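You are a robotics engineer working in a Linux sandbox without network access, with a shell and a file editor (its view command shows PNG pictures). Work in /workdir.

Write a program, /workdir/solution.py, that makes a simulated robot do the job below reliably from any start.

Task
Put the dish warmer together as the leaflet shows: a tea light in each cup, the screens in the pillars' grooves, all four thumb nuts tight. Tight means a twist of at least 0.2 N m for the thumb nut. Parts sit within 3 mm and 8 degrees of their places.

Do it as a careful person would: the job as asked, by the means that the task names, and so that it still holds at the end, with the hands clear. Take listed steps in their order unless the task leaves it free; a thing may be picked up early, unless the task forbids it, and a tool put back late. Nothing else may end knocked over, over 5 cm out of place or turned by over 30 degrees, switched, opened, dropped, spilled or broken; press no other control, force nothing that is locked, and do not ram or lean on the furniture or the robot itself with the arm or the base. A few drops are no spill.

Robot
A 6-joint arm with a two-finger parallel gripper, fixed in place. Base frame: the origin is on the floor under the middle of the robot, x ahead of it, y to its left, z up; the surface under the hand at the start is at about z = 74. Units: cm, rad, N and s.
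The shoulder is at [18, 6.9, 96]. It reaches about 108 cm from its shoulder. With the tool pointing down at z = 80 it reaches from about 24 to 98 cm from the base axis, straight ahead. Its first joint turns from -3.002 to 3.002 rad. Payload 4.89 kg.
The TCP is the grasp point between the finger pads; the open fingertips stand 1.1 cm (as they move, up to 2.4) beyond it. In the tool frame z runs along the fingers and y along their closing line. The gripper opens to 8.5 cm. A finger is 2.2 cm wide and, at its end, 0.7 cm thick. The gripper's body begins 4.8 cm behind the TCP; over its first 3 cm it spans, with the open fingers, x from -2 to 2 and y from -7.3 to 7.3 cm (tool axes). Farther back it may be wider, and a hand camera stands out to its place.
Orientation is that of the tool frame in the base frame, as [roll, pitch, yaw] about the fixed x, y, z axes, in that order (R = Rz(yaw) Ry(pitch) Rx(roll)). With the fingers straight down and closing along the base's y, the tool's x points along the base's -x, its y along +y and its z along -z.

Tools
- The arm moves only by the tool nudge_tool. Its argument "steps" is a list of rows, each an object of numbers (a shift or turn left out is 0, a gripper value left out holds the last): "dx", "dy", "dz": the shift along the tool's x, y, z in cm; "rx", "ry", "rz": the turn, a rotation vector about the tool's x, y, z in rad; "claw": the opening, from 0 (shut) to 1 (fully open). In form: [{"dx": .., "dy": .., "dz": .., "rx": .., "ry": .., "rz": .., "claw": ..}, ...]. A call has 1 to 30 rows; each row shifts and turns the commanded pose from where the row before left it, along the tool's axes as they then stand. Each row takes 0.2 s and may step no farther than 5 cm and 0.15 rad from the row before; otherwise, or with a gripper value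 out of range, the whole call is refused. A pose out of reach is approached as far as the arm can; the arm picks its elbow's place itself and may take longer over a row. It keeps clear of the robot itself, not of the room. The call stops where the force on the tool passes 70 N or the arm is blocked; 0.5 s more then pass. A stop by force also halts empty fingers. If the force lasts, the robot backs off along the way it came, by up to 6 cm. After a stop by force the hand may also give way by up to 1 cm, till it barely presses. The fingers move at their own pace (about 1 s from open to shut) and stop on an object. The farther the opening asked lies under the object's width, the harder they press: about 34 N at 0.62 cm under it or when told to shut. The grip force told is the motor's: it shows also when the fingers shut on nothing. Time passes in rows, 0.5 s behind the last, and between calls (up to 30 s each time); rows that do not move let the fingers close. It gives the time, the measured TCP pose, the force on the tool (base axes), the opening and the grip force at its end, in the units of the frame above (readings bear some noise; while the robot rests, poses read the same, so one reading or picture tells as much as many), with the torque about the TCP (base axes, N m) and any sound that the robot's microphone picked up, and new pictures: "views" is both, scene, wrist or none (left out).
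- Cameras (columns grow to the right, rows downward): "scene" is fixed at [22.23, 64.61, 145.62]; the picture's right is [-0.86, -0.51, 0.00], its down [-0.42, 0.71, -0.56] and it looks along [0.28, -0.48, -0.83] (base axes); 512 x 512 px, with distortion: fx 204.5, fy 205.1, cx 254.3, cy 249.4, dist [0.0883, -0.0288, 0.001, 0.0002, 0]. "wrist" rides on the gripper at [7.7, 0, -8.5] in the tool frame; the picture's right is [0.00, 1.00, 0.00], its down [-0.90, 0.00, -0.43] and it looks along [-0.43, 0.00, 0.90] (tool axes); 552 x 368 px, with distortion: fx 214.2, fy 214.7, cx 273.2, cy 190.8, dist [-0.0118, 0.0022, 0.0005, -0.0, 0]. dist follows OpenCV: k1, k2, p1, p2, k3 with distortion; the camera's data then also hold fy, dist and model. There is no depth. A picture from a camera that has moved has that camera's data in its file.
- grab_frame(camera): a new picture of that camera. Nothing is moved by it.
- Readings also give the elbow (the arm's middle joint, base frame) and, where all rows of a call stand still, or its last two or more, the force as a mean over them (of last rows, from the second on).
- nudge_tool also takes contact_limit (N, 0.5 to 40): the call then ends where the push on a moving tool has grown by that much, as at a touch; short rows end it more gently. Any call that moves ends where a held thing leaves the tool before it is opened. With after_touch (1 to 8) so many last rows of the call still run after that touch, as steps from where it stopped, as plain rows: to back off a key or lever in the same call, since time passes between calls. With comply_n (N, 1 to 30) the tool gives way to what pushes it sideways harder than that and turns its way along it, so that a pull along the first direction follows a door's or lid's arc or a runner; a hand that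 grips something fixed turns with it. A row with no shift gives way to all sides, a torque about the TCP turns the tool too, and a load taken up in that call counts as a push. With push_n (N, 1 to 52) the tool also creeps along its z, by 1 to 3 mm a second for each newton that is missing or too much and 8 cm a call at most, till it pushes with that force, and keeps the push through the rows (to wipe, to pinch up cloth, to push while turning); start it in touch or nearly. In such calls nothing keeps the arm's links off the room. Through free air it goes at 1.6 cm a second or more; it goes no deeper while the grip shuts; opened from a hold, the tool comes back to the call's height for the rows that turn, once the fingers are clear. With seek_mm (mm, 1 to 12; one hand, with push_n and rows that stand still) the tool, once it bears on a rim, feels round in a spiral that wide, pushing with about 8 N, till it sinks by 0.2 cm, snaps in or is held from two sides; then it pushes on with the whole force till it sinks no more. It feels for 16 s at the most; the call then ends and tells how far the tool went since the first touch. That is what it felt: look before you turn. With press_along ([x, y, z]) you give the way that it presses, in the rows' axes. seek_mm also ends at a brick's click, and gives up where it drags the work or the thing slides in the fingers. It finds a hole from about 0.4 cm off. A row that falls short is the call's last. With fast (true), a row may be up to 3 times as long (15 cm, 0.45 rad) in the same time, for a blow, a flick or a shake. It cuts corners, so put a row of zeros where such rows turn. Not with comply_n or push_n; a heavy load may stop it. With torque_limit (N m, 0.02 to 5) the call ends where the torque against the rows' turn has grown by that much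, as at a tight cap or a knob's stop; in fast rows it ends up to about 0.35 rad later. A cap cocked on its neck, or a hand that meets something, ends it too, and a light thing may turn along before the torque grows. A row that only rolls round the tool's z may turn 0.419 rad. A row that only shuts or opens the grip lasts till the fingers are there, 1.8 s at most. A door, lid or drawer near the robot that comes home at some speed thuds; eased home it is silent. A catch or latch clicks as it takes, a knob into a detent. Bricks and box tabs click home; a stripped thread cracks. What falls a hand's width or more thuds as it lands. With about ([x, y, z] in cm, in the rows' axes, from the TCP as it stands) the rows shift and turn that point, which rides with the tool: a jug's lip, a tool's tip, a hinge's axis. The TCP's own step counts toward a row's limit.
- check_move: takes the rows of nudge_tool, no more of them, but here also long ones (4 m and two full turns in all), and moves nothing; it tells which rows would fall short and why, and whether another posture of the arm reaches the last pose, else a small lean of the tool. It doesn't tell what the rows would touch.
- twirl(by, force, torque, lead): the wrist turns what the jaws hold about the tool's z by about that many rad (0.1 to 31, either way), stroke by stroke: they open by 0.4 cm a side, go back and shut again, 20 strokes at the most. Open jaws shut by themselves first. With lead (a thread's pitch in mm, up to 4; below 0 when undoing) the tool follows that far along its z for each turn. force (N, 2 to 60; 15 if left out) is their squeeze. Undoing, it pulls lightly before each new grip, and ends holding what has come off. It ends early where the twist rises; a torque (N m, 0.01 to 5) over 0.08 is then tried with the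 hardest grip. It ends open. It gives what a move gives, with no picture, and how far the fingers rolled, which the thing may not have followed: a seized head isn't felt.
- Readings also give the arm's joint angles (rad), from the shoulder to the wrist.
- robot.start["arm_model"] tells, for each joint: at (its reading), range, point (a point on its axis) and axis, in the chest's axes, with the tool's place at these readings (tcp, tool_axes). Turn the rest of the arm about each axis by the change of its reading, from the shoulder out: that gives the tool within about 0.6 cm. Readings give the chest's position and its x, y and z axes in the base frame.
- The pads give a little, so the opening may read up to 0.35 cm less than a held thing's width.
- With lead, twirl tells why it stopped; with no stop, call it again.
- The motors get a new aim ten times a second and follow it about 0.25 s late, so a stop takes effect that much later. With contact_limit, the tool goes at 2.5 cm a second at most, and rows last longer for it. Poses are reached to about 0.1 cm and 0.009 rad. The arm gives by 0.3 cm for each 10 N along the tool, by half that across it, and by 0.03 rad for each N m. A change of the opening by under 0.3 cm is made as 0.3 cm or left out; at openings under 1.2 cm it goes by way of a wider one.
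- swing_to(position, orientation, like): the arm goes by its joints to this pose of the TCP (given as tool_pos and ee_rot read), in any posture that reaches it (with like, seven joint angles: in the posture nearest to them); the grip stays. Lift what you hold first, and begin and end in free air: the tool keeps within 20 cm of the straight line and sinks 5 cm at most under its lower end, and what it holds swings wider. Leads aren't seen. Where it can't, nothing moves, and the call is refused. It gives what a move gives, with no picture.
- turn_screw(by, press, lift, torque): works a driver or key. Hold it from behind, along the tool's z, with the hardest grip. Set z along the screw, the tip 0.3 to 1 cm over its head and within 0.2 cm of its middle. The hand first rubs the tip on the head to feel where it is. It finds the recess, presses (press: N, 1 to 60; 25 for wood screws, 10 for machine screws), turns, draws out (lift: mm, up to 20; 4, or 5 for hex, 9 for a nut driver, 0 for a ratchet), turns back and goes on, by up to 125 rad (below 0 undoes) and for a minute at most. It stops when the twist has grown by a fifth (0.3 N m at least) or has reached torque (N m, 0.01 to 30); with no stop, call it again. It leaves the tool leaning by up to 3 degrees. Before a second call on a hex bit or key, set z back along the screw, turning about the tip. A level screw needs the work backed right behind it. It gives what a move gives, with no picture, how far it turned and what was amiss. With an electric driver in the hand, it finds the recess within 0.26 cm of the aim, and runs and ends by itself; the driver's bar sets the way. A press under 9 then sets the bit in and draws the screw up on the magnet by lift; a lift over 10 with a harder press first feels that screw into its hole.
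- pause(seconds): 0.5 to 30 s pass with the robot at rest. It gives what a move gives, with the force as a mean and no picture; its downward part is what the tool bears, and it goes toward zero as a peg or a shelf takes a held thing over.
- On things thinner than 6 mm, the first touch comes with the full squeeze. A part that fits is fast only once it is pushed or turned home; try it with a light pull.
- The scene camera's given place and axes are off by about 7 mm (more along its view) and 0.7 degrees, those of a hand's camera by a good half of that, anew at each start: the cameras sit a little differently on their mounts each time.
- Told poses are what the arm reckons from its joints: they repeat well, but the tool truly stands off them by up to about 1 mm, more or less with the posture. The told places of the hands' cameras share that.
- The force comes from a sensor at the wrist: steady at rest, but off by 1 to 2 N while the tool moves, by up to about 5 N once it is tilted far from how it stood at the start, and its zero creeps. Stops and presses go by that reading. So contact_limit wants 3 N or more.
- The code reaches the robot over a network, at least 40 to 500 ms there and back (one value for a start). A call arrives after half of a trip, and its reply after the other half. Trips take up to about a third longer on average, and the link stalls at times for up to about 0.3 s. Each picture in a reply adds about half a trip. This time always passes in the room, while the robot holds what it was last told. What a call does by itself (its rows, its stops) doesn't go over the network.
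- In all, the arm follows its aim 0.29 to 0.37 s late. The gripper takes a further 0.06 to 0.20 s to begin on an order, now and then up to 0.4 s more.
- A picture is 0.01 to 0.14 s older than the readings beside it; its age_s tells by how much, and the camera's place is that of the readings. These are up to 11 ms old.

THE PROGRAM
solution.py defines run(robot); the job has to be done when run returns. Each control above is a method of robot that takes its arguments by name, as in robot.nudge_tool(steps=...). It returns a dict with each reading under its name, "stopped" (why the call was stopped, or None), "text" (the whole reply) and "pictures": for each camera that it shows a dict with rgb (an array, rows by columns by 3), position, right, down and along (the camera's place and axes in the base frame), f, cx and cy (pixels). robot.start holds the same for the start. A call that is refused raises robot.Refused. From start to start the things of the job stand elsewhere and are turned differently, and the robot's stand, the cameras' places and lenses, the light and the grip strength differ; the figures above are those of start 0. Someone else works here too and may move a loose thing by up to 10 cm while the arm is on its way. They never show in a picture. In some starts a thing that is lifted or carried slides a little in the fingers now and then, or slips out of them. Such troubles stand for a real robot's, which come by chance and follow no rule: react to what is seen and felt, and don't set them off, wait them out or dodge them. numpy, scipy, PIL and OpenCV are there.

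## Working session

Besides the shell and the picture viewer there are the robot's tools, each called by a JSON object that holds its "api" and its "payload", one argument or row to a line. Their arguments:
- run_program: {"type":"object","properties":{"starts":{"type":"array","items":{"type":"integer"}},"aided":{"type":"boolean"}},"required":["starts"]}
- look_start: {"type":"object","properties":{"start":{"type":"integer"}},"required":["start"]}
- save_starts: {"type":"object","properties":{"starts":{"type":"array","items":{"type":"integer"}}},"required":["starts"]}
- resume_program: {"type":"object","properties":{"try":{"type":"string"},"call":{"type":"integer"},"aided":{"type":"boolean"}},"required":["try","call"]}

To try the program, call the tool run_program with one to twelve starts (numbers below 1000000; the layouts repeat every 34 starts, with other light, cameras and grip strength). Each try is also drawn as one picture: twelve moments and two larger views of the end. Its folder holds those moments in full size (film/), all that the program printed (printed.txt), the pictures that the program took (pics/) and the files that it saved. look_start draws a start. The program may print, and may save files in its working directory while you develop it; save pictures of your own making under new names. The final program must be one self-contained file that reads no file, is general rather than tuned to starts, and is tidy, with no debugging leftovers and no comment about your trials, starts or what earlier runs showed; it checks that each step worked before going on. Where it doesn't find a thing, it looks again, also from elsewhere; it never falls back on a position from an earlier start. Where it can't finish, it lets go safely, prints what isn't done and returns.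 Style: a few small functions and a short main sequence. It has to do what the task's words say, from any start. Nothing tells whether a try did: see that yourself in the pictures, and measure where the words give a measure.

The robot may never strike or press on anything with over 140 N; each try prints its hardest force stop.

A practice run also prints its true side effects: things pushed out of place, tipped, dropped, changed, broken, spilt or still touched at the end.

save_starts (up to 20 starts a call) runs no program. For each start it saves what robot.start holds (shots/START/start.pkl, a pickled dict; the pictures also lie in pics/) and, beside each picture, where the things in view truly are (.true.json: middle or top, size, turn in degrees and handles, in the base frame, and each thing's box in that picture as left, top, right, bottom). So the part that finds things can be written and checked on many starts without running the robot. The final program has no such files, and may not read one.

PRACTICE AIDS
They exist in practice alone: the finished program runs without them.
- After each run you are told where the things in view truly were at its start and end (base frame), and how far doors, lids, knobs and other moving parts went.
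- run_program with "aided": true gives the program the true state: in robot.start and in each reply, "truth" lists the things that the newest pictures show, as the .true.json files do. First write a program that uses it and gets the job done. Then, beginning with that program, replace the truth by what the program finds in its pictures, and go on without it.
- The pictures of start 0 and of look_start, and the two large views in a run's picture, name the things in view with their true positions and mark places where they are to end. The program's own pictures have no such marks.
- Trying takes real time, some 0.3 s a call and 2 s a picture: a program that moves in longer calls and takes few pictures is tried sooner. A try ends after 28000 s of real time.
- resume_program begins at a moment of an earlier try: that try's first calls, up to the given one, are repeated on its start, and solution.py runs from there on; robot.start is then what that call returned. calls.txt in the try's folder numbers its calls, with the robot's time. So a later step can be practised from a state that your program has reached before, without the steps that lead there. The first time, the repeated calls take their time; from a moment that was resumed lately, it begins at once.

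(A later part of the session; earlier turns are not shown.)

```bash
cd /workdir; ls; ls dev dev/src; wc -l dev/src/*.py; cat dev/src/a_geom.py dev/src/b_arm.py
```

```text
dev
pics
runs
shots
solution.py
start0
dev:
build.sh
c1.py
chaos.py
chaos_screen.py
cl.py
dv.py
ed.py
exp1.py
exp2.py
exp3.py
exp4.py
exp5.py
exp6.py
exp7.py
exp_screen.py
hooks.py
k1.py
k10.py
k11.py
k12.py
k13.py
k14.py
k15.py
k16.py
k17.py
k18.py
k19.py
k2.py
k20.py
k21.py
k22.py
k23.py
k24.py
k25.py
k26.py
k27.py
k28.py
k29.py
k3.py
k30.py
k4.py
k5.py
k6.py
k7.py
k8.py
k9.py
layouts.py
lib0.py
logm.py
lv.py
m0.npy
m1.npy
m1.py
m2.py
m3.py
m4.py
m5.py
m6.py
m7.py
m8.py
mkres.py
mont.py
mount_start0.npy
mount_start1.npy
mount_start13.npy
mount_start14.npy
mount_start2.npy
mount_start24.npy
mount_start5.npy
mount_start8.npy
off.py
out
q.py
res_screen.py
room.py
rs.sh
sheet.py
src
src_021
src_025
src_026
src_027
src_028
st.py
t1.py
t2.py
t3.py
truth.py
vis0.py

dev/src:
a_geom.py
b_arm.py
c_parts.py
d_view.py
e_find.py
f_bench.py
g_hand.py
h_job.py
   82 dev/src/a_geom.py
  161 dev/src/b_arm.py
  205 dev/src/c_parts.py
  149 dev/src/d_view.py
  126 dev/src/e_find.py
  307 dev/src/f_bench.py
  371 dev/src/g_hand.py
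  347 dev/src/h_job.py
 1748 total
"""Puts the dish warmer together: cups, tea lights, pillars, screens, grate and thumb nuts.

Lengths are in cm and angles in rad. A pose is a 4 x 4 matrix in the robot's base frame. The origin
of a part is the middle of its underside (of a pillar: the middle of the bore), with z up.
"""
import itertools
import math

import cv2
import numpy as np
from scipy.spatial.transform import Rotation

TABLE = 74.0
UP = np.array([0.0, 0.0, 1.0])
SIGNS = list(itertools.product((1, -1), repeat=2))


class Trouble(Exception):
    """A step did not work out; the message tells what was seen or felt."""


# ---------------------------------------------------------------- poses

def pose(place=(0, 0, 0), turn=(0, 0, 0)):
    matrix = np.eye(4)
    matrix[:3, :3] = cv2.Rodrigues(np.array(turn, float))[0]
    matrix[:3, 3] = place
    return matrix


def upright(x, y, z, yaw=0.0):
    return pose((x, y, z), (0, 0, yaw))


def shifted(frame, by):
    return pose(by) @ frame


def raised(frame, by):
    return shifted(frame, by * UP)


def inverse(frame):
    return np.linalg.inv(frame)


def carry(frame, points):
    return np.asarray(points) @ frame[:3, :3].T + frame[:3, 3]


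def turn_of(frame):
    return Rotation.from_matrix(frame[:3, :3]).as_rotvec()


def yaw_of(frame):
    return math.atan2(frame[1, 0], frame[0, 0])


def wrap(angle, period=2 * math.pi):
    return (angle + period / 2) % period - period / 2


def heading(yaw):
    return np.array([math.cos(yaw), math.sin(yaw), 0.0])


def apart(a, b):
    """Level distance between two poses."""
    return math.dist(a[:2, 3], b[:2, 3])


def hand_pose(place, yaw, lean=(0, 0, 0)):
    """The tool pointing down with its camera facing along yaw, the fingertips swung out by lean."""
    return pose(place, np.cross(lean, UP)) @ pose(turn=yaw * UP) @ np.diag([-1.0, 1, -1, 1])


def yaw_and_lean(tool):
    out = tool[:3, 2] * (1, 1, 0)
    lean = out / np.sinc(math.acos(np.clip(-tool[2, 2], -1, 1)) / math.pi)
    level = pose(turn=np.cross(UP, lean)) @ tool
    return math.atan2(-level[1, 0], -level[0, 0]), lean


# ---------------------------------------------------------------- the arm

SHOULDER = np.array([6.0, 0.0, 96.0])
SIDE_OFFSET, WRIST_LINK, HAND_LENGTH, STRETCH = 13.4, 10.04, 24.18, 81.7
FULL_OPENING = 8.5


def azimuth(place):
    return math.atan2(place[1] - SHOULDER[1], place[0] - SHOULDER[0])


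def posture(tool):
    """First and last joint angle, the reach left over, and the middles of the wrist's housings."""
    wrist = tool[:3, 3] - HAND_LENGTH * tool[:3, 2]
    first = azimuth(wrist) - math.asin(min(1, SIDE_OFFSET / math.dist(wrist[:2], SHOULDER[:2])))
    side = heading(first + math.pi / 2)
    link = np.cross(tool[:3, 2], side)
    link /= np.linalg.norm(link)
    knuckle = wrist - WRIST_LINK * link
    forearm = knuckle - SIDE_OFFSET * side
    last = math.atan2(-link @ tool[:3, 1], -link @ tool[:3, 0])
    return first, -last, STRETCH - math.dist(forearm, SHOULDER), np.array([wrist, knuckle, forearm])


def reachable(*tools, spare=0.6):
    return all(abs(last) < 2.95 and spare < left < 58 and housings[:, 2].min() > TABLE + 8
               for _, last, left, housings in map(posture, tools))


def straight_way(start, goal, step=4.5):
    """Poses from start to goal, turning the way that the last joint's range allows."""
    (yaw, lean), (end_yaw, end_lean) = yaw_and_lean(start), yaw_and_lean(goal)
    (first, last), (end_first, end_last) = posture(start)[:2], posture(goal)[:2]
    swing = end_first - first - end_last + last
    swing += wrap(end_yaw - yaw - swing)
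    shift = goal[:3, 3] - start[:3, 3]
    count = math.ceil(max(np.linalg.norm(shift) / step, 0.5,
                          math.hypot(swing, 1.3 * np.linalg.norm(end_lean - lean)) / 0.135))
    return [hand_pose(start[:3, 3] + s * shift, yaw + s * swing, lean + s * (end_lean - lean))
            for s in np.linspace(0, 1, count + 1)]


def tip_depth(opening):
    """How far the fingertips stand beyond the TCP."""
    return float(np.interp(opening, (2.7, 3.8, 4.8, 6.5, 7.5, 8.5), (2.42, 2.3, 2.14, 1.8, 1.5, 1.11)))


def hand_boxes(opening):
    """Boxes round the fingers, their links, the body and the camera, in the tool frame."""
    half, tip = opening / 2, tip_depth(opening)
    finger = [((-1.1, half, tip - 3.9), (1.1, half + 0.9, tip)),
              ((-1.4, half + 0.3, tip - 4.5), (1.4, half + 1.5, tip - 0.9)),
              ((-1.9, half, -5.5), (1.9, min(half + 4.0, 7.3), tip - 3.6))]
    mirrored = [((lo[0], -hi[1], lo[2]), (hi[0], -lo[1], hi[2])) for lo, hi in finger]
    body = [((-2, -7.3, -9), (2, 7.3, -4.8)), ((-6, -4, -22), (4, 4, -7)), ((4, -2.3, -12), (10.3, 2.3, -7.2))]
    return np.array(finger + mirrored + body)


def lowest(tool, boxes):
    """The height of the lowest corner of boxes in the tool frame."""
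    return tool[2, 3] + (boxes * tool[2, :3]).min(1).sum(1).min()


def clearance(tool, boxes, cloud):
    """How far the hand's boxes and the wrist stay from a cloud of points and from the arm's inner
    limits; below 0 out of reach."""
    if not reachable(tool):
        return -1.0
    left, housings = posture(tool)[2:]
    local = carry(inverse(tool), cloud)
    local = local[(abs(local) < abs(boxes).max((0, 1)) + 3).all(1), None]
    outside = np.maximum(np.maximum(boxes[:, 0] - local, local - boxes[:, 1]), 0)
    wrist = np.linalg.norm(cloud[cloud[:, 2] > TABLE + 3, None] - housings, axis=2)
    return min(np.linalg.norm(outside, axis=2).min(initial=3), wrist.min(initial=10) - 7, (58 - left) / 3)


class Arm:
    """Moves the tool to absolute poses. The robot takes steps from its last aim and does not tell
    that aim, so it is estimated from the readings."""

    def __init__(self, robot):
        self.robot = robot
        self.read(robot.start)
        self.lose_aim()

    def read(self, reply):
        self.reply = reply
        self.tool = pose(reply["tool_pos"], Rotation.from_euler("xyz", reply["ee_rot"]).as_rotvec())
        self.opening = reply["gripper_width"]
        return reply

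    @property
    def load(self):
        """The force and the torque on the tool."""
        return np.r_[self.reply["contact_force"], self.reply["ft_torque"]]

    def lose_aim(self):
        self.aim, self.doubt = self.tool.copy(), np.diag([0.06] * 3 + [0.004] * 3) ** 2

    def track_aim(self, goal):
        """One Kalman step: a wrong idea of the aim's turn shows as a miss that grows with the way."""
        spread = np.eye(6)
        spread[:3, 3:] = np.cross(goal[:3, 3] - self.aim[:3, 3], np.eye(3))
        doubt = spread @ self.doubt @ spread.T + np.diag([0.003] * 3 + [0.0001] * 3) ** 2
        miss = np.r_[self.tool[:3, 3] - goal[:3, 3], turn_of(self.tool @ inverse(goal))]
        if np.linalg.norm(miss[:3]) > 0.7 or np.linalg.norm(miss[3:]) > 0.03:
            return self.lose_aim()
        gain = doubt @ np.linalg.inv(doubt + np.diag([0.04] * 3 + [0.003] * 3) ** 2)
        fix = gain @ miss
        self.aim, self.doubt = pose(turn=fix[3:]) @ goal, doubt - gain @ doubt
        self.aim[:3, 3] = goal[:3, 3] + fix[:3]

    def move(self, goal, opening=None, step=4.5, look=False, touch=None, push=None):
        """Goes straight to goal. With touch (N) it stops at a contact, and tells whether it did.
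        With push (N) it keeps pressing along the fingers on the way."""
        way = straight_way(self.aim, goal, step)
        way += [way[-1]] * (2 if look else 0)
        for i in range(0, len(way) - 1, 30):
            leg = way[i:i + 31]
            rows = [dict(zip(("dx", "dy", "dz", "rx", "ry", "rz"), map(float, [*d[:3, 3], *turn_of(d)])))
                    for d in (inverse(a) @ b for a, b in zip(leg, leg[1:]))]
            if opening is not None:
                rows[0]["claw"] = float(np.clip(opening / FULL_OPENING, 0, 1))
            options = {"contact_limit": touch} if touch else {"push_n": push} if push else {}
            if look and i + 31 >= len(way):
                options["views"] = "wrist"
            if self.read(self.robot.nudge_tool(steps=rows, **options))["stopped"]:
                return self.stopped(goal, touch)
        if touch:
            self.aim = goal.copy()
        elif push:
            self.lose_aim()
        else:
            self.track_aim(goal)
        return False

    def stopped(self, goal, touch):
        why = self.reply["stopped"]
        if not touch or "as much as was asked" not in why:
            self.lose_aim()
            raise Trouble(why)
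        line = goal[:3, 3] - self.aim[:3, 3]
        line /= np.linalg.norm(line)
        self.aim = shifted(self.aim, line * (line @ (self.tool[:3, 3] - self.aim[:3, 3])))
        self.doubt[:3, :3] += np.outer(line, line) * 0.1 ** 2
        return True

    def dial(self, goal, tolerance):
        """Goes to goal until its turn is met; the arm ignores small turns, so it swings away first."""
        for _ in range(8):
            self.move(goal)
            if np.linalg.norm(turn_of(self.tool @ inverse(goal)) * (0.5, 0.5, 1)) < tolerance:
                return
            self.move(goal @ pose(turn=(0, 0, 0.04)))
        self.move(goal)

    def fingers(self, opening, look=False):
        row = {"claw": float(np.clip(opening / FULL_OPENING, 0, 1))}
        self.read(self.robot.nudge_tool(steps=[row, {"dz": 0.0}], **({"views": "wrist"} if look else {})))
```

```bash
cd /workdir; cat dev/src/c_parts.py dev/src/d_view.py
```

```text
# ---------------------------------------------------------------- the parts

PLATE_TOP, RING_HEIGHT, ROD_TOP, CUP_FLOOR, PILLAR_HEIGHT, RAIL = 1.2, 0.5, 9.1, 0.5, 6.2, 0.5
THREAD_PITCH, RACK_TOP = 1.25, 2.1
SLOTS = [upright(0, y, 0.6) for y in (-2.5, 2.5)]
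RINGS = (-6.8, 0.0, 6.8)
RODS = [(11.5 * sx, 5.5 * sy) for sx, sy in SIGNS]
BARS = (-6.8, -2.27, 2.27, 6.8)
ALL_ROUND, LENGTHWISE, CROSSWISE = np.arange(24) * math.pi / 12, (0, math.pi), (math.pi / 2, -math.pi / 2)


def circle(radius, x=0.0, y=0.0):
    angles = np.linspace(0, 2 * math.pi, int(12 + 10 * radius), endpoint=False)
    return (x, y) + radius / math.cos(angles[1] / 2) * np.c_[np.cos(angles), np.sin(angles)]


def oblong(half_x, half_y, x=0.0, y=0.0):
    return (x, y) + np.array([(-1, -1), (1, -1), (1, 1), (-1, 1)]) * (half_x, half_y)


def spread(start, end, count):
    return np.linspace(start, end, 2 * max(1, round(count)) + 1)[1::2]


def prism(outline, low, high, spacing=0.4, posts=3, creases=True):
    """Samples of a prism's edges, posts of them on each upright one. A row holds the point, the
    tangent, the normals of the two faces, and whether the edge shows when both faces do."""
    ends = np.roll(outline, -1, axis=0)
    ways = np.array([heading(math.atan2(y, x)) for x, y in ends - outline])
    outs, rows = np.cross(ways, UP), []
    for start, end, way, out, before in zip(outline, ends, ways, outs, np.roll(outs, 1, axis=0)):
        for point in spread(start, end, max(math.dist(start, end) / spacing, 3 * (len(outline) == 4))):
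            rows += [[*point, high, *way, *UP, *out, creases], [*point, low, *way, *-UP, *out, creases]]
        rows += [[*start, z, *UP, *before, *out, creases and before @ out < 0.5] for z in spread(low, high, posts)]
    return np.array(rows, float)


def rim(outline, z, facing=1):
    """Samples of a hole's edge in a face that looks up (1) or down (-1)."""
    rows = prism(outline, z, z)
    rows = rows[rows[:, 8] == facing]
    rows[:, 9:12] = rows[:, 6:9]
    return rows


def plate_edges():
    """The plate's bevelled top edge, trusted only from well inside, where it hides its own shadow."""
    rows = prism(oblong(13.5, 7.5), 0, PLATE_TOP - 0.13, creases=False)
    rows[:, 11] = 0.24
    return rows[rows[:, 8] == 1]


def screen_edges():
    """A screen's edges. From steeply above only its bright top counts, and the ends of that fourfold."""
    rows = prism(oblong(10.4, 0.15), 0, 4.6, 0.5, 14, False)
    rows[:, [8, 11]] -= 0.5 * (rows[:, [8, 11]] == 0)
    return np.vstack([rows, *[rows[(rows[:, 8] == 1) & (abs(rows[:, 9]) > 0.5)]] * 3])


def block(outline, low, high):
    return [(*outline.min(0), low), (*outline.max(0), high)]


def round_blocks(radius, low, high):
    return [block(oblong(radius * math.cos(a), radius * math.sin(a)), low, high) for a in (0.4, 0.8, 1.2)]


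class Kind:
    """One sort of part.

    edges and blocks are its shape, and period is the turn about z that leaves it the same. It is
    taken as found where the share sure of its edges shows. A pinch is (x, y, the height of the
    fingertips, the hand's yaw, width, and maybe a roll of all that about x). It is put in place by
    its pinches, and may be shifted by its handles too.
    """

    def __init__(self, name, edges, blocks, count=0, colour=None, period=0.0, sure=0.6, pinches=(), handles=()):
        self.name, self.count, self.colour, self.period, self.sure = name, count, colour, period, sure
        self.edges, self.blocks, self.pinches, self.handles = np.vstack(edges), np.array(blocks, float), pinches, handles
        self.points = np.unique(np.vstack([self.edges[:, :3], *self.blocks]), axis=0)
        self.middle = (self.points.min(0) + self.points.max(0)) / 2
        self.size = np.ptp(self.points, axis=0)
        self.large = bool(self.size.max() > 10)


def disc(name, tiers, holes, tips, **more):
    """A round part made of tiers (radius, low, high), the widest first."""
    return Kind(name, [prism(circle(radius), *heights) for radius, *heights in tiers] + holes,
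                [box for tier in tiers for box in round_blocks(*tier)],
                pinches=[(0, 0, tips, yaw, 2 * tiers[0][0]) for yaw in ALL_ROUND], **more)


PILLAR_OUTLINE = np.array([(-1, -1), (1.7, -1), (1.7, -0.23), (1, -0.23), (1, 0.23), (1.7, 0.23), (1.7, 1), (-1, 1)])
GRATE_PRISMS = ([(oblong(13.5, 1.4, y=y), 0, RAIL) for y in (-5.5, 5.5)]
                + [(oblong(0.44, 6.5, x=x), RAIL, 2.3) for x in BARS])
LEAFLET_PRISMS = [(oblong(14 - z / 2.4, 21.5, x=14 + z / 2.4), z, z + 1.5) for z in np.arange(0, 26, 1.5)]

BASE = Kind("base", [plate_edges()] + [prism(circle(0.35, *rod), PLATE_TOP, ROD_TOP, 1, 10, False) for rod in RODS],
            [block(oblong(13.3, 7.3), 0, 1.0)], 1, "dark", math.pi, 0.62,
            handles=[(0, 0, PLATE_TOP + 0.7, yaw, 4.72) for yaw in LENGTHWISE])
CUP = disc("cup", [(2.36, 0, 1.5)], [rim(circle(2.0), 1.5)], count=3, colour="teal", sure=0.6, tips=0.65)
TEA = disc("tea light", [(1.9, 0, 1.8)], [], count=3, colour="pale", sure=0.8, tips=0.7,
           handles=[(0, 0, 1.25, yaw, 3.8) for yaw in ALL_ROUND[::2]])
NUT = disc("thumb nut", [(1.32, 0.33, 1.5), (0.75, 0, 0.33)], [rim(circle(0.42), 1.5), rim(circle(0.42), 0, -1)],
           count=4, colour="brass", sure=0.75, tips=0.4)
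PILLAR = Kind("pillar", [prism(PILLAR_OUTLINE, 0, PILLAR_HEIGHT, 0.3, 9),
                         rim(circle(0.44), PILLAR_HEIGHT), rim(circle(0.44), 0, -1)],
              [block(oblong(1, 1), 0, PILLAR_HEIGHT)]
              + [block(oblong(0.35, 0.385, 1.35, y), 0, PILLAR_HEIGHT) for y in (-0.615, 0.615)],
              4, "pale", 2 * math.pi, 0.65,
              [(0, 0, 3.3, yaw, 2.0) for yaw in LENGTHWISE] + [(0.35, 0, 3.3, yaw, 2.7) for yaw in CROSSWISE])
SCREEN = Kind("screen", [screen_edges()], [block(oblong(10.4, 0.15), 0, 4.6)],
              2, "copper", math.pi, 0.75, [(-2 * math.cos(yaw), 0, 3.2, yaw, 0.3) for yaw in LENGTHWISE])
GRATE = Kind("grate", [prism(*part, 0.6, 1, False) for part in GRATE_PRISMS] + [rim(circle(0.47, *rod), RAIL) for rod in RODS],
             [block(*part) for part in GRATE_PRISMS], 1, "red", math.pi, 0.68,
             [(0, 0, 1.0, yaw, 5.5) for yaw in CROSSWISE],
             [(x, y, 1.0, yaw, 1.0) for x in BARS[::3] for y in (-2.5, 0, 2.5) for yaw in CROSSWISE]
             + [(*rod, 0.12, yaw, 2.8) for rod in RODS for yaw in LENGTHWISE])
RACK = Kind("rack", [prism(oblong(7, y), 0, 0.6) for y in (1, 2, 3, 4)] + [prism(oblong(1, 4, x), 0, RACK_TOP) for x in (-6, 6)],
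            [block(oblong(7, 4), 0, 0.6)])
LEAFLET = Kind("leaflet", [prism(*part, 1.5, 1) for part in LEAFLET_PRISMS], [block(*part) for part in LEAFLET_PRISMS[2::4]])
KINDS = (BASE, GRATE, SCREEN, CUP, NUT, PILLAR, TEA)


class Rest:
    """One way in which a part can lie on the table: its pose there, the heights at which it shows
    its colour, the turns at which to look for it, and the finer turns to try round each of those."""

    def __init__(self, kind, turn=(0, 0, 0), levels=(1.0,), lift=0.0):
        points = carry(pose(turn=turn), kind.points)
        length, width, height = np.ptp(points, axis=0)
        self.pose, self.levels = pose((lift - points[:, 2].min()) * UP, turn), lift + height * np.array(levels)
        period = kind.period if abs(self.pose[2, 2]) > 0.99 else 2 * math.pi
        self.yaws, self.turns = [0.0], np.arange(0, period + 0.01, math.pi / 18)
        if max(length / width, width / length) > 1.5:
            self.yaws = np.arange(0, math.pi, 0.08 if kind.large else 0.2)
        if kind.large:
            self.turns = np.linspace(-0.09, 0.09, 7)


FLIPPED, ON_EDGE, ON_BACK, ON_SIDE = (math.pi, 0, 0), (0, math.pi / 2, 0), (0, -math.pi / 2, 0), (math.pi / 2, 0, 0)
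UPRIGHT_FACE = (0.3, 0.6, 0.9)
RESTS = {BASE: [Rest(BASE, levels=(0.1,))],
         GRATE: [Rest(GRATE, levels=(0.3,))],
         SCREEN: [Rest(SCREEN, levels=UPRIGHT_FACE, lift=0.6), Rest(SCREEN, ON_SIDE, lift=0.5)],
         CUP: [Rest(CUP, levels=(0.7,)), Rest(CUP, FLIPPED), Rest(CUP, ON_EDGE, UPRIGHT_FACE)],
         TEA: [Rest(TEA), Rest(TEA, ON_EDGE, (0.8,))],
         NUT: [Rest(NUT), Rest(NUT, FLIPPED), Rest(NUT, ON_EDGE, UPRIGHT_FACE)],
         PILLAR: [Rest(PILLAR, turn) for turn in ((0, 0, 0), ON_EDGE, ON_BACK, ON_SIDE)]}


class Thing:
    """One part and where it is believed to be. Its riders sit on it, each at its seat, and move with it."""

    def __init__(self, kind, at):
        self.kind, self.seat, self.held, self.riders = kind, None, False, []
        self.pose = self.home = at

    @property
    def pose(self):
        return self._pose

    @pose.setter
    def pose(self, at):
        self._pose = at
        for rider in self.riders:
            rider.pose = at @ rider.seat

    @property
    def middle(self):
        return carry(self.pose, self.kind.middle)

    @property
    def points(self):
        return carry(self.pose, self.kind.points)

    @property
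    def floor(self):
        return self.points[:, 2].min()

    @property
    def up(self):
        """The way up, in the part's own axes."""
        return self.pose[2, :3]

    @property
    def fallen(self):
        return bool(self.up[2] < 0.9)

    @property
    def sure(self):
        """The share of its edges that must show; fewer do on a part that has fallen over."""
        return 0.5 if self.fallen else self.kind.sure

    def turned_over(self):
        return Thing(self.kind, self.pose @ pose(self.kind.size[2] * UP, FLIPPED))

    def gap(self, points):
        """How far the points lie outside the thing's bounds, seen from above."""
        level = np.array(points, float)
        level[..., 2] = self.middle[2]
        outside = abs(carry(inverse(self.pose), level) - self.kind.middle) - self.kind.size / 2
        return np.linalg.norm(np.maximum(outside, 0), axis=-1)


# ---------------------------------------------------------------- pictures

def ramp(value, zero, one):
    return np.clip((value - zero) / (one - zero), 0, 1)


def sample(image, pixels):
    flat = np.asarray(pixels, np.float32).reshape(-1, pixels.shape[-2], 2)
    found = cv2.remap(image, flat, None, cv2.INTER_LINEAR)
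    return found.reshape(pixels.shape[:-1] + image.shape[2:])


def colour_masks(log, clear):
    """How well each pixel matches each colour, judged against the pale blue of the table."""
    def shades(image):
        return image[..., 0] - image[..., 2], image[..., 1] - image[..., ::2].mean(-1), image.mean(-1)
    warm, green, light = shades(log)
    blue = (clear > 0) & (abs(warm + 0.3) < 0.24) & (abs(green - 0.03) < 0.1)
    table = np.median(log[blue], axis=0) if blue.sum() > 500 else np.median(log[clear > 0], axis=0) + (-0.1, 0, 0.1)
    warm, green, light = shades(log - table)
    return {"table": ramp(abs(warm), 0.17, 0.1) * ramp(abs(green), 0.12, 0.07),
            "teal": ramp(warm, 0.05, -0.15) * ramp(green, 0.08, 0.18),
            "pale": ramp(warm, 0.07, 0.16) * ramp(warm, 0.8, 0.6) * ramp(light, -0.5, -0.25),
            "brass": ramp(warm, 0.45, 0.8) * ramp(green, -0.05, 0.08),
            "copper": ramp(warm, 0.7, 1.1) * ramp(green, -0.35, -0.2),
            "red": ramp(warm, 0.7, 1.1) * ramp(green, -0.2, -0.35),
            "dark": ramp(light, -0.3, -0.6) * ramp(warm, 0.12, 0.22) * ramp(warm, 1.0, 0.8)}


def edge_field(log):
    """The strength of the edge at each pixel, as a vector at twice the angle of its normal."""
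    slope = (cv2.Sobel(log, cv2.CV_32F, 1, 0) + 1j * cv2.Sobel(log, cv2.CV_32F, 0, 1)) / 8
    doubled = (slope * slope).mean(2)
    doubled /= abs(doubled) + 0.03 ** 2
    return np.dstack([doubled.real, doubled.imag]).astype(np.float32)


class View:
    """A picture of the wrist camera. mount is the camera's true pose relative to the told one."""

    def __init__(self, picture, tool, opening, mount):
        self.picture, self.tool = picture, tool
        self.told = pose(picture["position"])
        self.told[:3, :3] = Rotation.from_matrix(np.c_[picture["right"], picture["down"], picture["along"]]).as_matrix()
        self.camera = self.told @ mount
        rgb = picture["rgb"].astype(np.float32)
        self.light = (rgb / 255) ** 2.2
        self.clear = np.zeros(rgb.shape[:2], np.float32)
        self.clear[3:-3, 3:-3] = 1
        for box in hand_boxes(opening)[:7]:
            corners = self.project(carry(tool, list(itertools.product(*box.T))))
            cv2.fillConvexPoly(self.clear, cv2.convexHull(corners.round().astype(np.int32)), 0)
        log = np.log(cv2.GaussianBlur(rgb, (0, 0), 0.8) + 6)
        self.masks, self.field = colour_masks(log, self.clear), edge_field(log)

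    def project(self, points, camera=None):
        local = carry(inverse(self.camera if camera is None else camera), points)
        x, y = (local[..., i] / np.maximum(local[..., 2], 0.01) for i in (0, 1))
        k1, k2, p1, p2, k3 = self.picture["dist"]
        r = np.minimum(x * x + y * y, 4)
        radial = 1 + r * (k1 + r * (k2 + r * k3))
        bent = np.stack([x * radial + 2 * p1 * x * y + p2 * (r + 2 * x * x),
                         y * radial + 2 * p2 * x * y + p1 * (r + 2 * y * y)], -1)
        return bent * (self.picture["f"], self.picture["fy"]) + (self.picture["cx"] - 0.5, self.picture["cy"] - 0.5)

    def hidden(self, points, things):
        """Which points lie behind a block of one of the things."""
        covered = np.zeros(len(points), bool)
        for thing in things:
            to_part = inverse(thing.pose)
            start = carry(to_part, points)[:, None]
            ray = carry(to_part, self.camera[:3, 3]) - start + 1e-9
            low, high = ((thing.kind.blocks[:, i] + inset - start) / ray for i, inset in ((0, 0.04), (1, -0.04)))
            enter, leave = np.minimum(low, high).max(2), np.maximum(low, high).min(2)
            covered |= ((enter < leave) & (leave > 0) & (enter < 1)).any(1)
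        return covered

    def outline(self, thing):
        """Points on the edges that face the camera, each with a second point a little along its edge.
        Edges at the thing's foot are lost in the shadow there."""
        edges = thing.kind.edges
        eye = carry(inverse(thing.pose), self.camera[:3, 3]) - edges[:, :3]
        first, second = ((eye * edges[:, i:i + 3]).sum(1) > 0 for i in (6, 9))
        edges = edges[(first != second) | (first & second & (edges[:, 12] > 0))]
        pairs = carry(thing.pose, np.stack([edges[:, :3], edges[:, :3] + 0.01 * edges[:, 3:6]], 1))
        return pairs[thing.held | (thing.fallen and thing.kind is SCREEN) | (pairs[:, 0, 2] > thing.floor + 0.4)]

    def edges(self, thing, others=()):
        """The edge samples of the thing and its riders in this picture: points, their normals in
        the picture, and the share of them that nothing else covers."""
        pairs = np.vstack([self.outline(thing), *(self.outline(rider)[::3] for rider in thing.riders)])
        pairs = pairs[~self.hidden(pairs[:, 0], [thing, *thing.riders])]
        points, pixels = pairs[:, 0], self.project(pairs)
        tangents = pixels[:, 1] - pixels[:, 0]
        normals = tangents[:, ::-1] * (1, -1) / (np.linalg.norm(tangents, axis=1, keepdims=True) + 1e-9)
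        shown = (sample(self.clear, pixels[:, 0]) > 0.9) & ~self.hidden(points, others)
        return points[shown], normals[shown], shown.mean()

    def nearest_edges(self, pixels, normals, reach):
        """For each pixel, how far along its normal the likeliest edge lies, and that edge's contrast."""
        steps = np.arange(-reach - 1, reach + 1.01, 0.25)
        lines = pixels[:, None] + steps[:, None] * normals[:, None]
        along = (normals[:, ::-1] * (1, -1))[:, None]
        profile = sum(sample(self.light, lines + k * along) for k in (-1, 0, 1)) / 3
        profile = cv2.GaussianBlur(profile, (5, 1), 1.2)
        slope = np.linalg.norm(profile[:, 4:] - profile[:, :-4], axis=2)
        contrast = (slope / (np.linalg.norm(profile[:, 2:-2], axis=2) + 0.03))[:, 1:-1]
        before, here, after = slope[:, :-2], slope[:, 1:-1], slope[:, 2:]
        contrast = contrast * ((here >= after) & (here > before))
        offsets = steps[3:-3] + 0.125 * (after - before) / np.maximum(2 * here - before - after, 1e-6)
        best = np.arange(len(pixels)), np.argmax(contrast * np.exp(-(steps[3:-3] / reach) ** 2), axis=1)
        return np.clip(offsets[best], -reach, reach), contrast[best]


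def nudged(frame, change):
    """The motion that shifts and turns by change, in the axes of frame."""
    return frame @ pose(change[:3], change[3:]) @ inverse(frame)


def fit(thing, views, frame, doubt, others=(), mount_doubt=(0,) * 6, reaches=(3, 2, 1.5)):
    """Moves the thing so that its edges lie on those in the pictures. doubt is how far it may shift
    and turn in the axes of frame. With mount_doubt the camera's mount is corrected too."""
    doubt = np.r_[doubt, mount_doubt]
    probes = np.diag(doubt)[doubt > 0] * 1e-3
    start, cameras, total = thing.pose, [view.camera for view in views], np.zeros(len(probes))
    for reach in reaches:
        found = []
        for view in views:
            points, normals, _ = view.edges(thing, others)
            if len(points):
                pixels = view.project(points)
                moves = [view.project(carry(nudged(frame, p[:6]), points), view.camera @ pose(p[6:9], p[9:])) - pixels
                         for p in probes]
                found.append(np.c_[(*view.nearest_edges(pixels, normals, reach), (moves * normals).sum(2).T * 1e3)])
        if not found:
            return
        found = np.vstack(found)
        offsets, contrast, slopes = found[:, 0], found[:, 1], found[:, 2:]
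        step = np.zeros(len(probes))
        for width in np.geomspace(reach, 0.5, 6):
            weights = ramp(contrast, 0.03, 0.2) / (1 + ((offsets - slopes @ step) / width) ** 2) ** 2 / 0.5 ** 2
            step = np.linalg.solve(slopes.T * weights @ slopes + np.eye(len(step)), slopes.T * weights @ offsets - total)
        total += step
        change = total @ probes * 1e3
        thing.pose = nudged(frame, change[:6]) @ start
        for view, camera in zip(views, cameras):
            view.camera = camera @ pose(change[6:9], change[9:])
```

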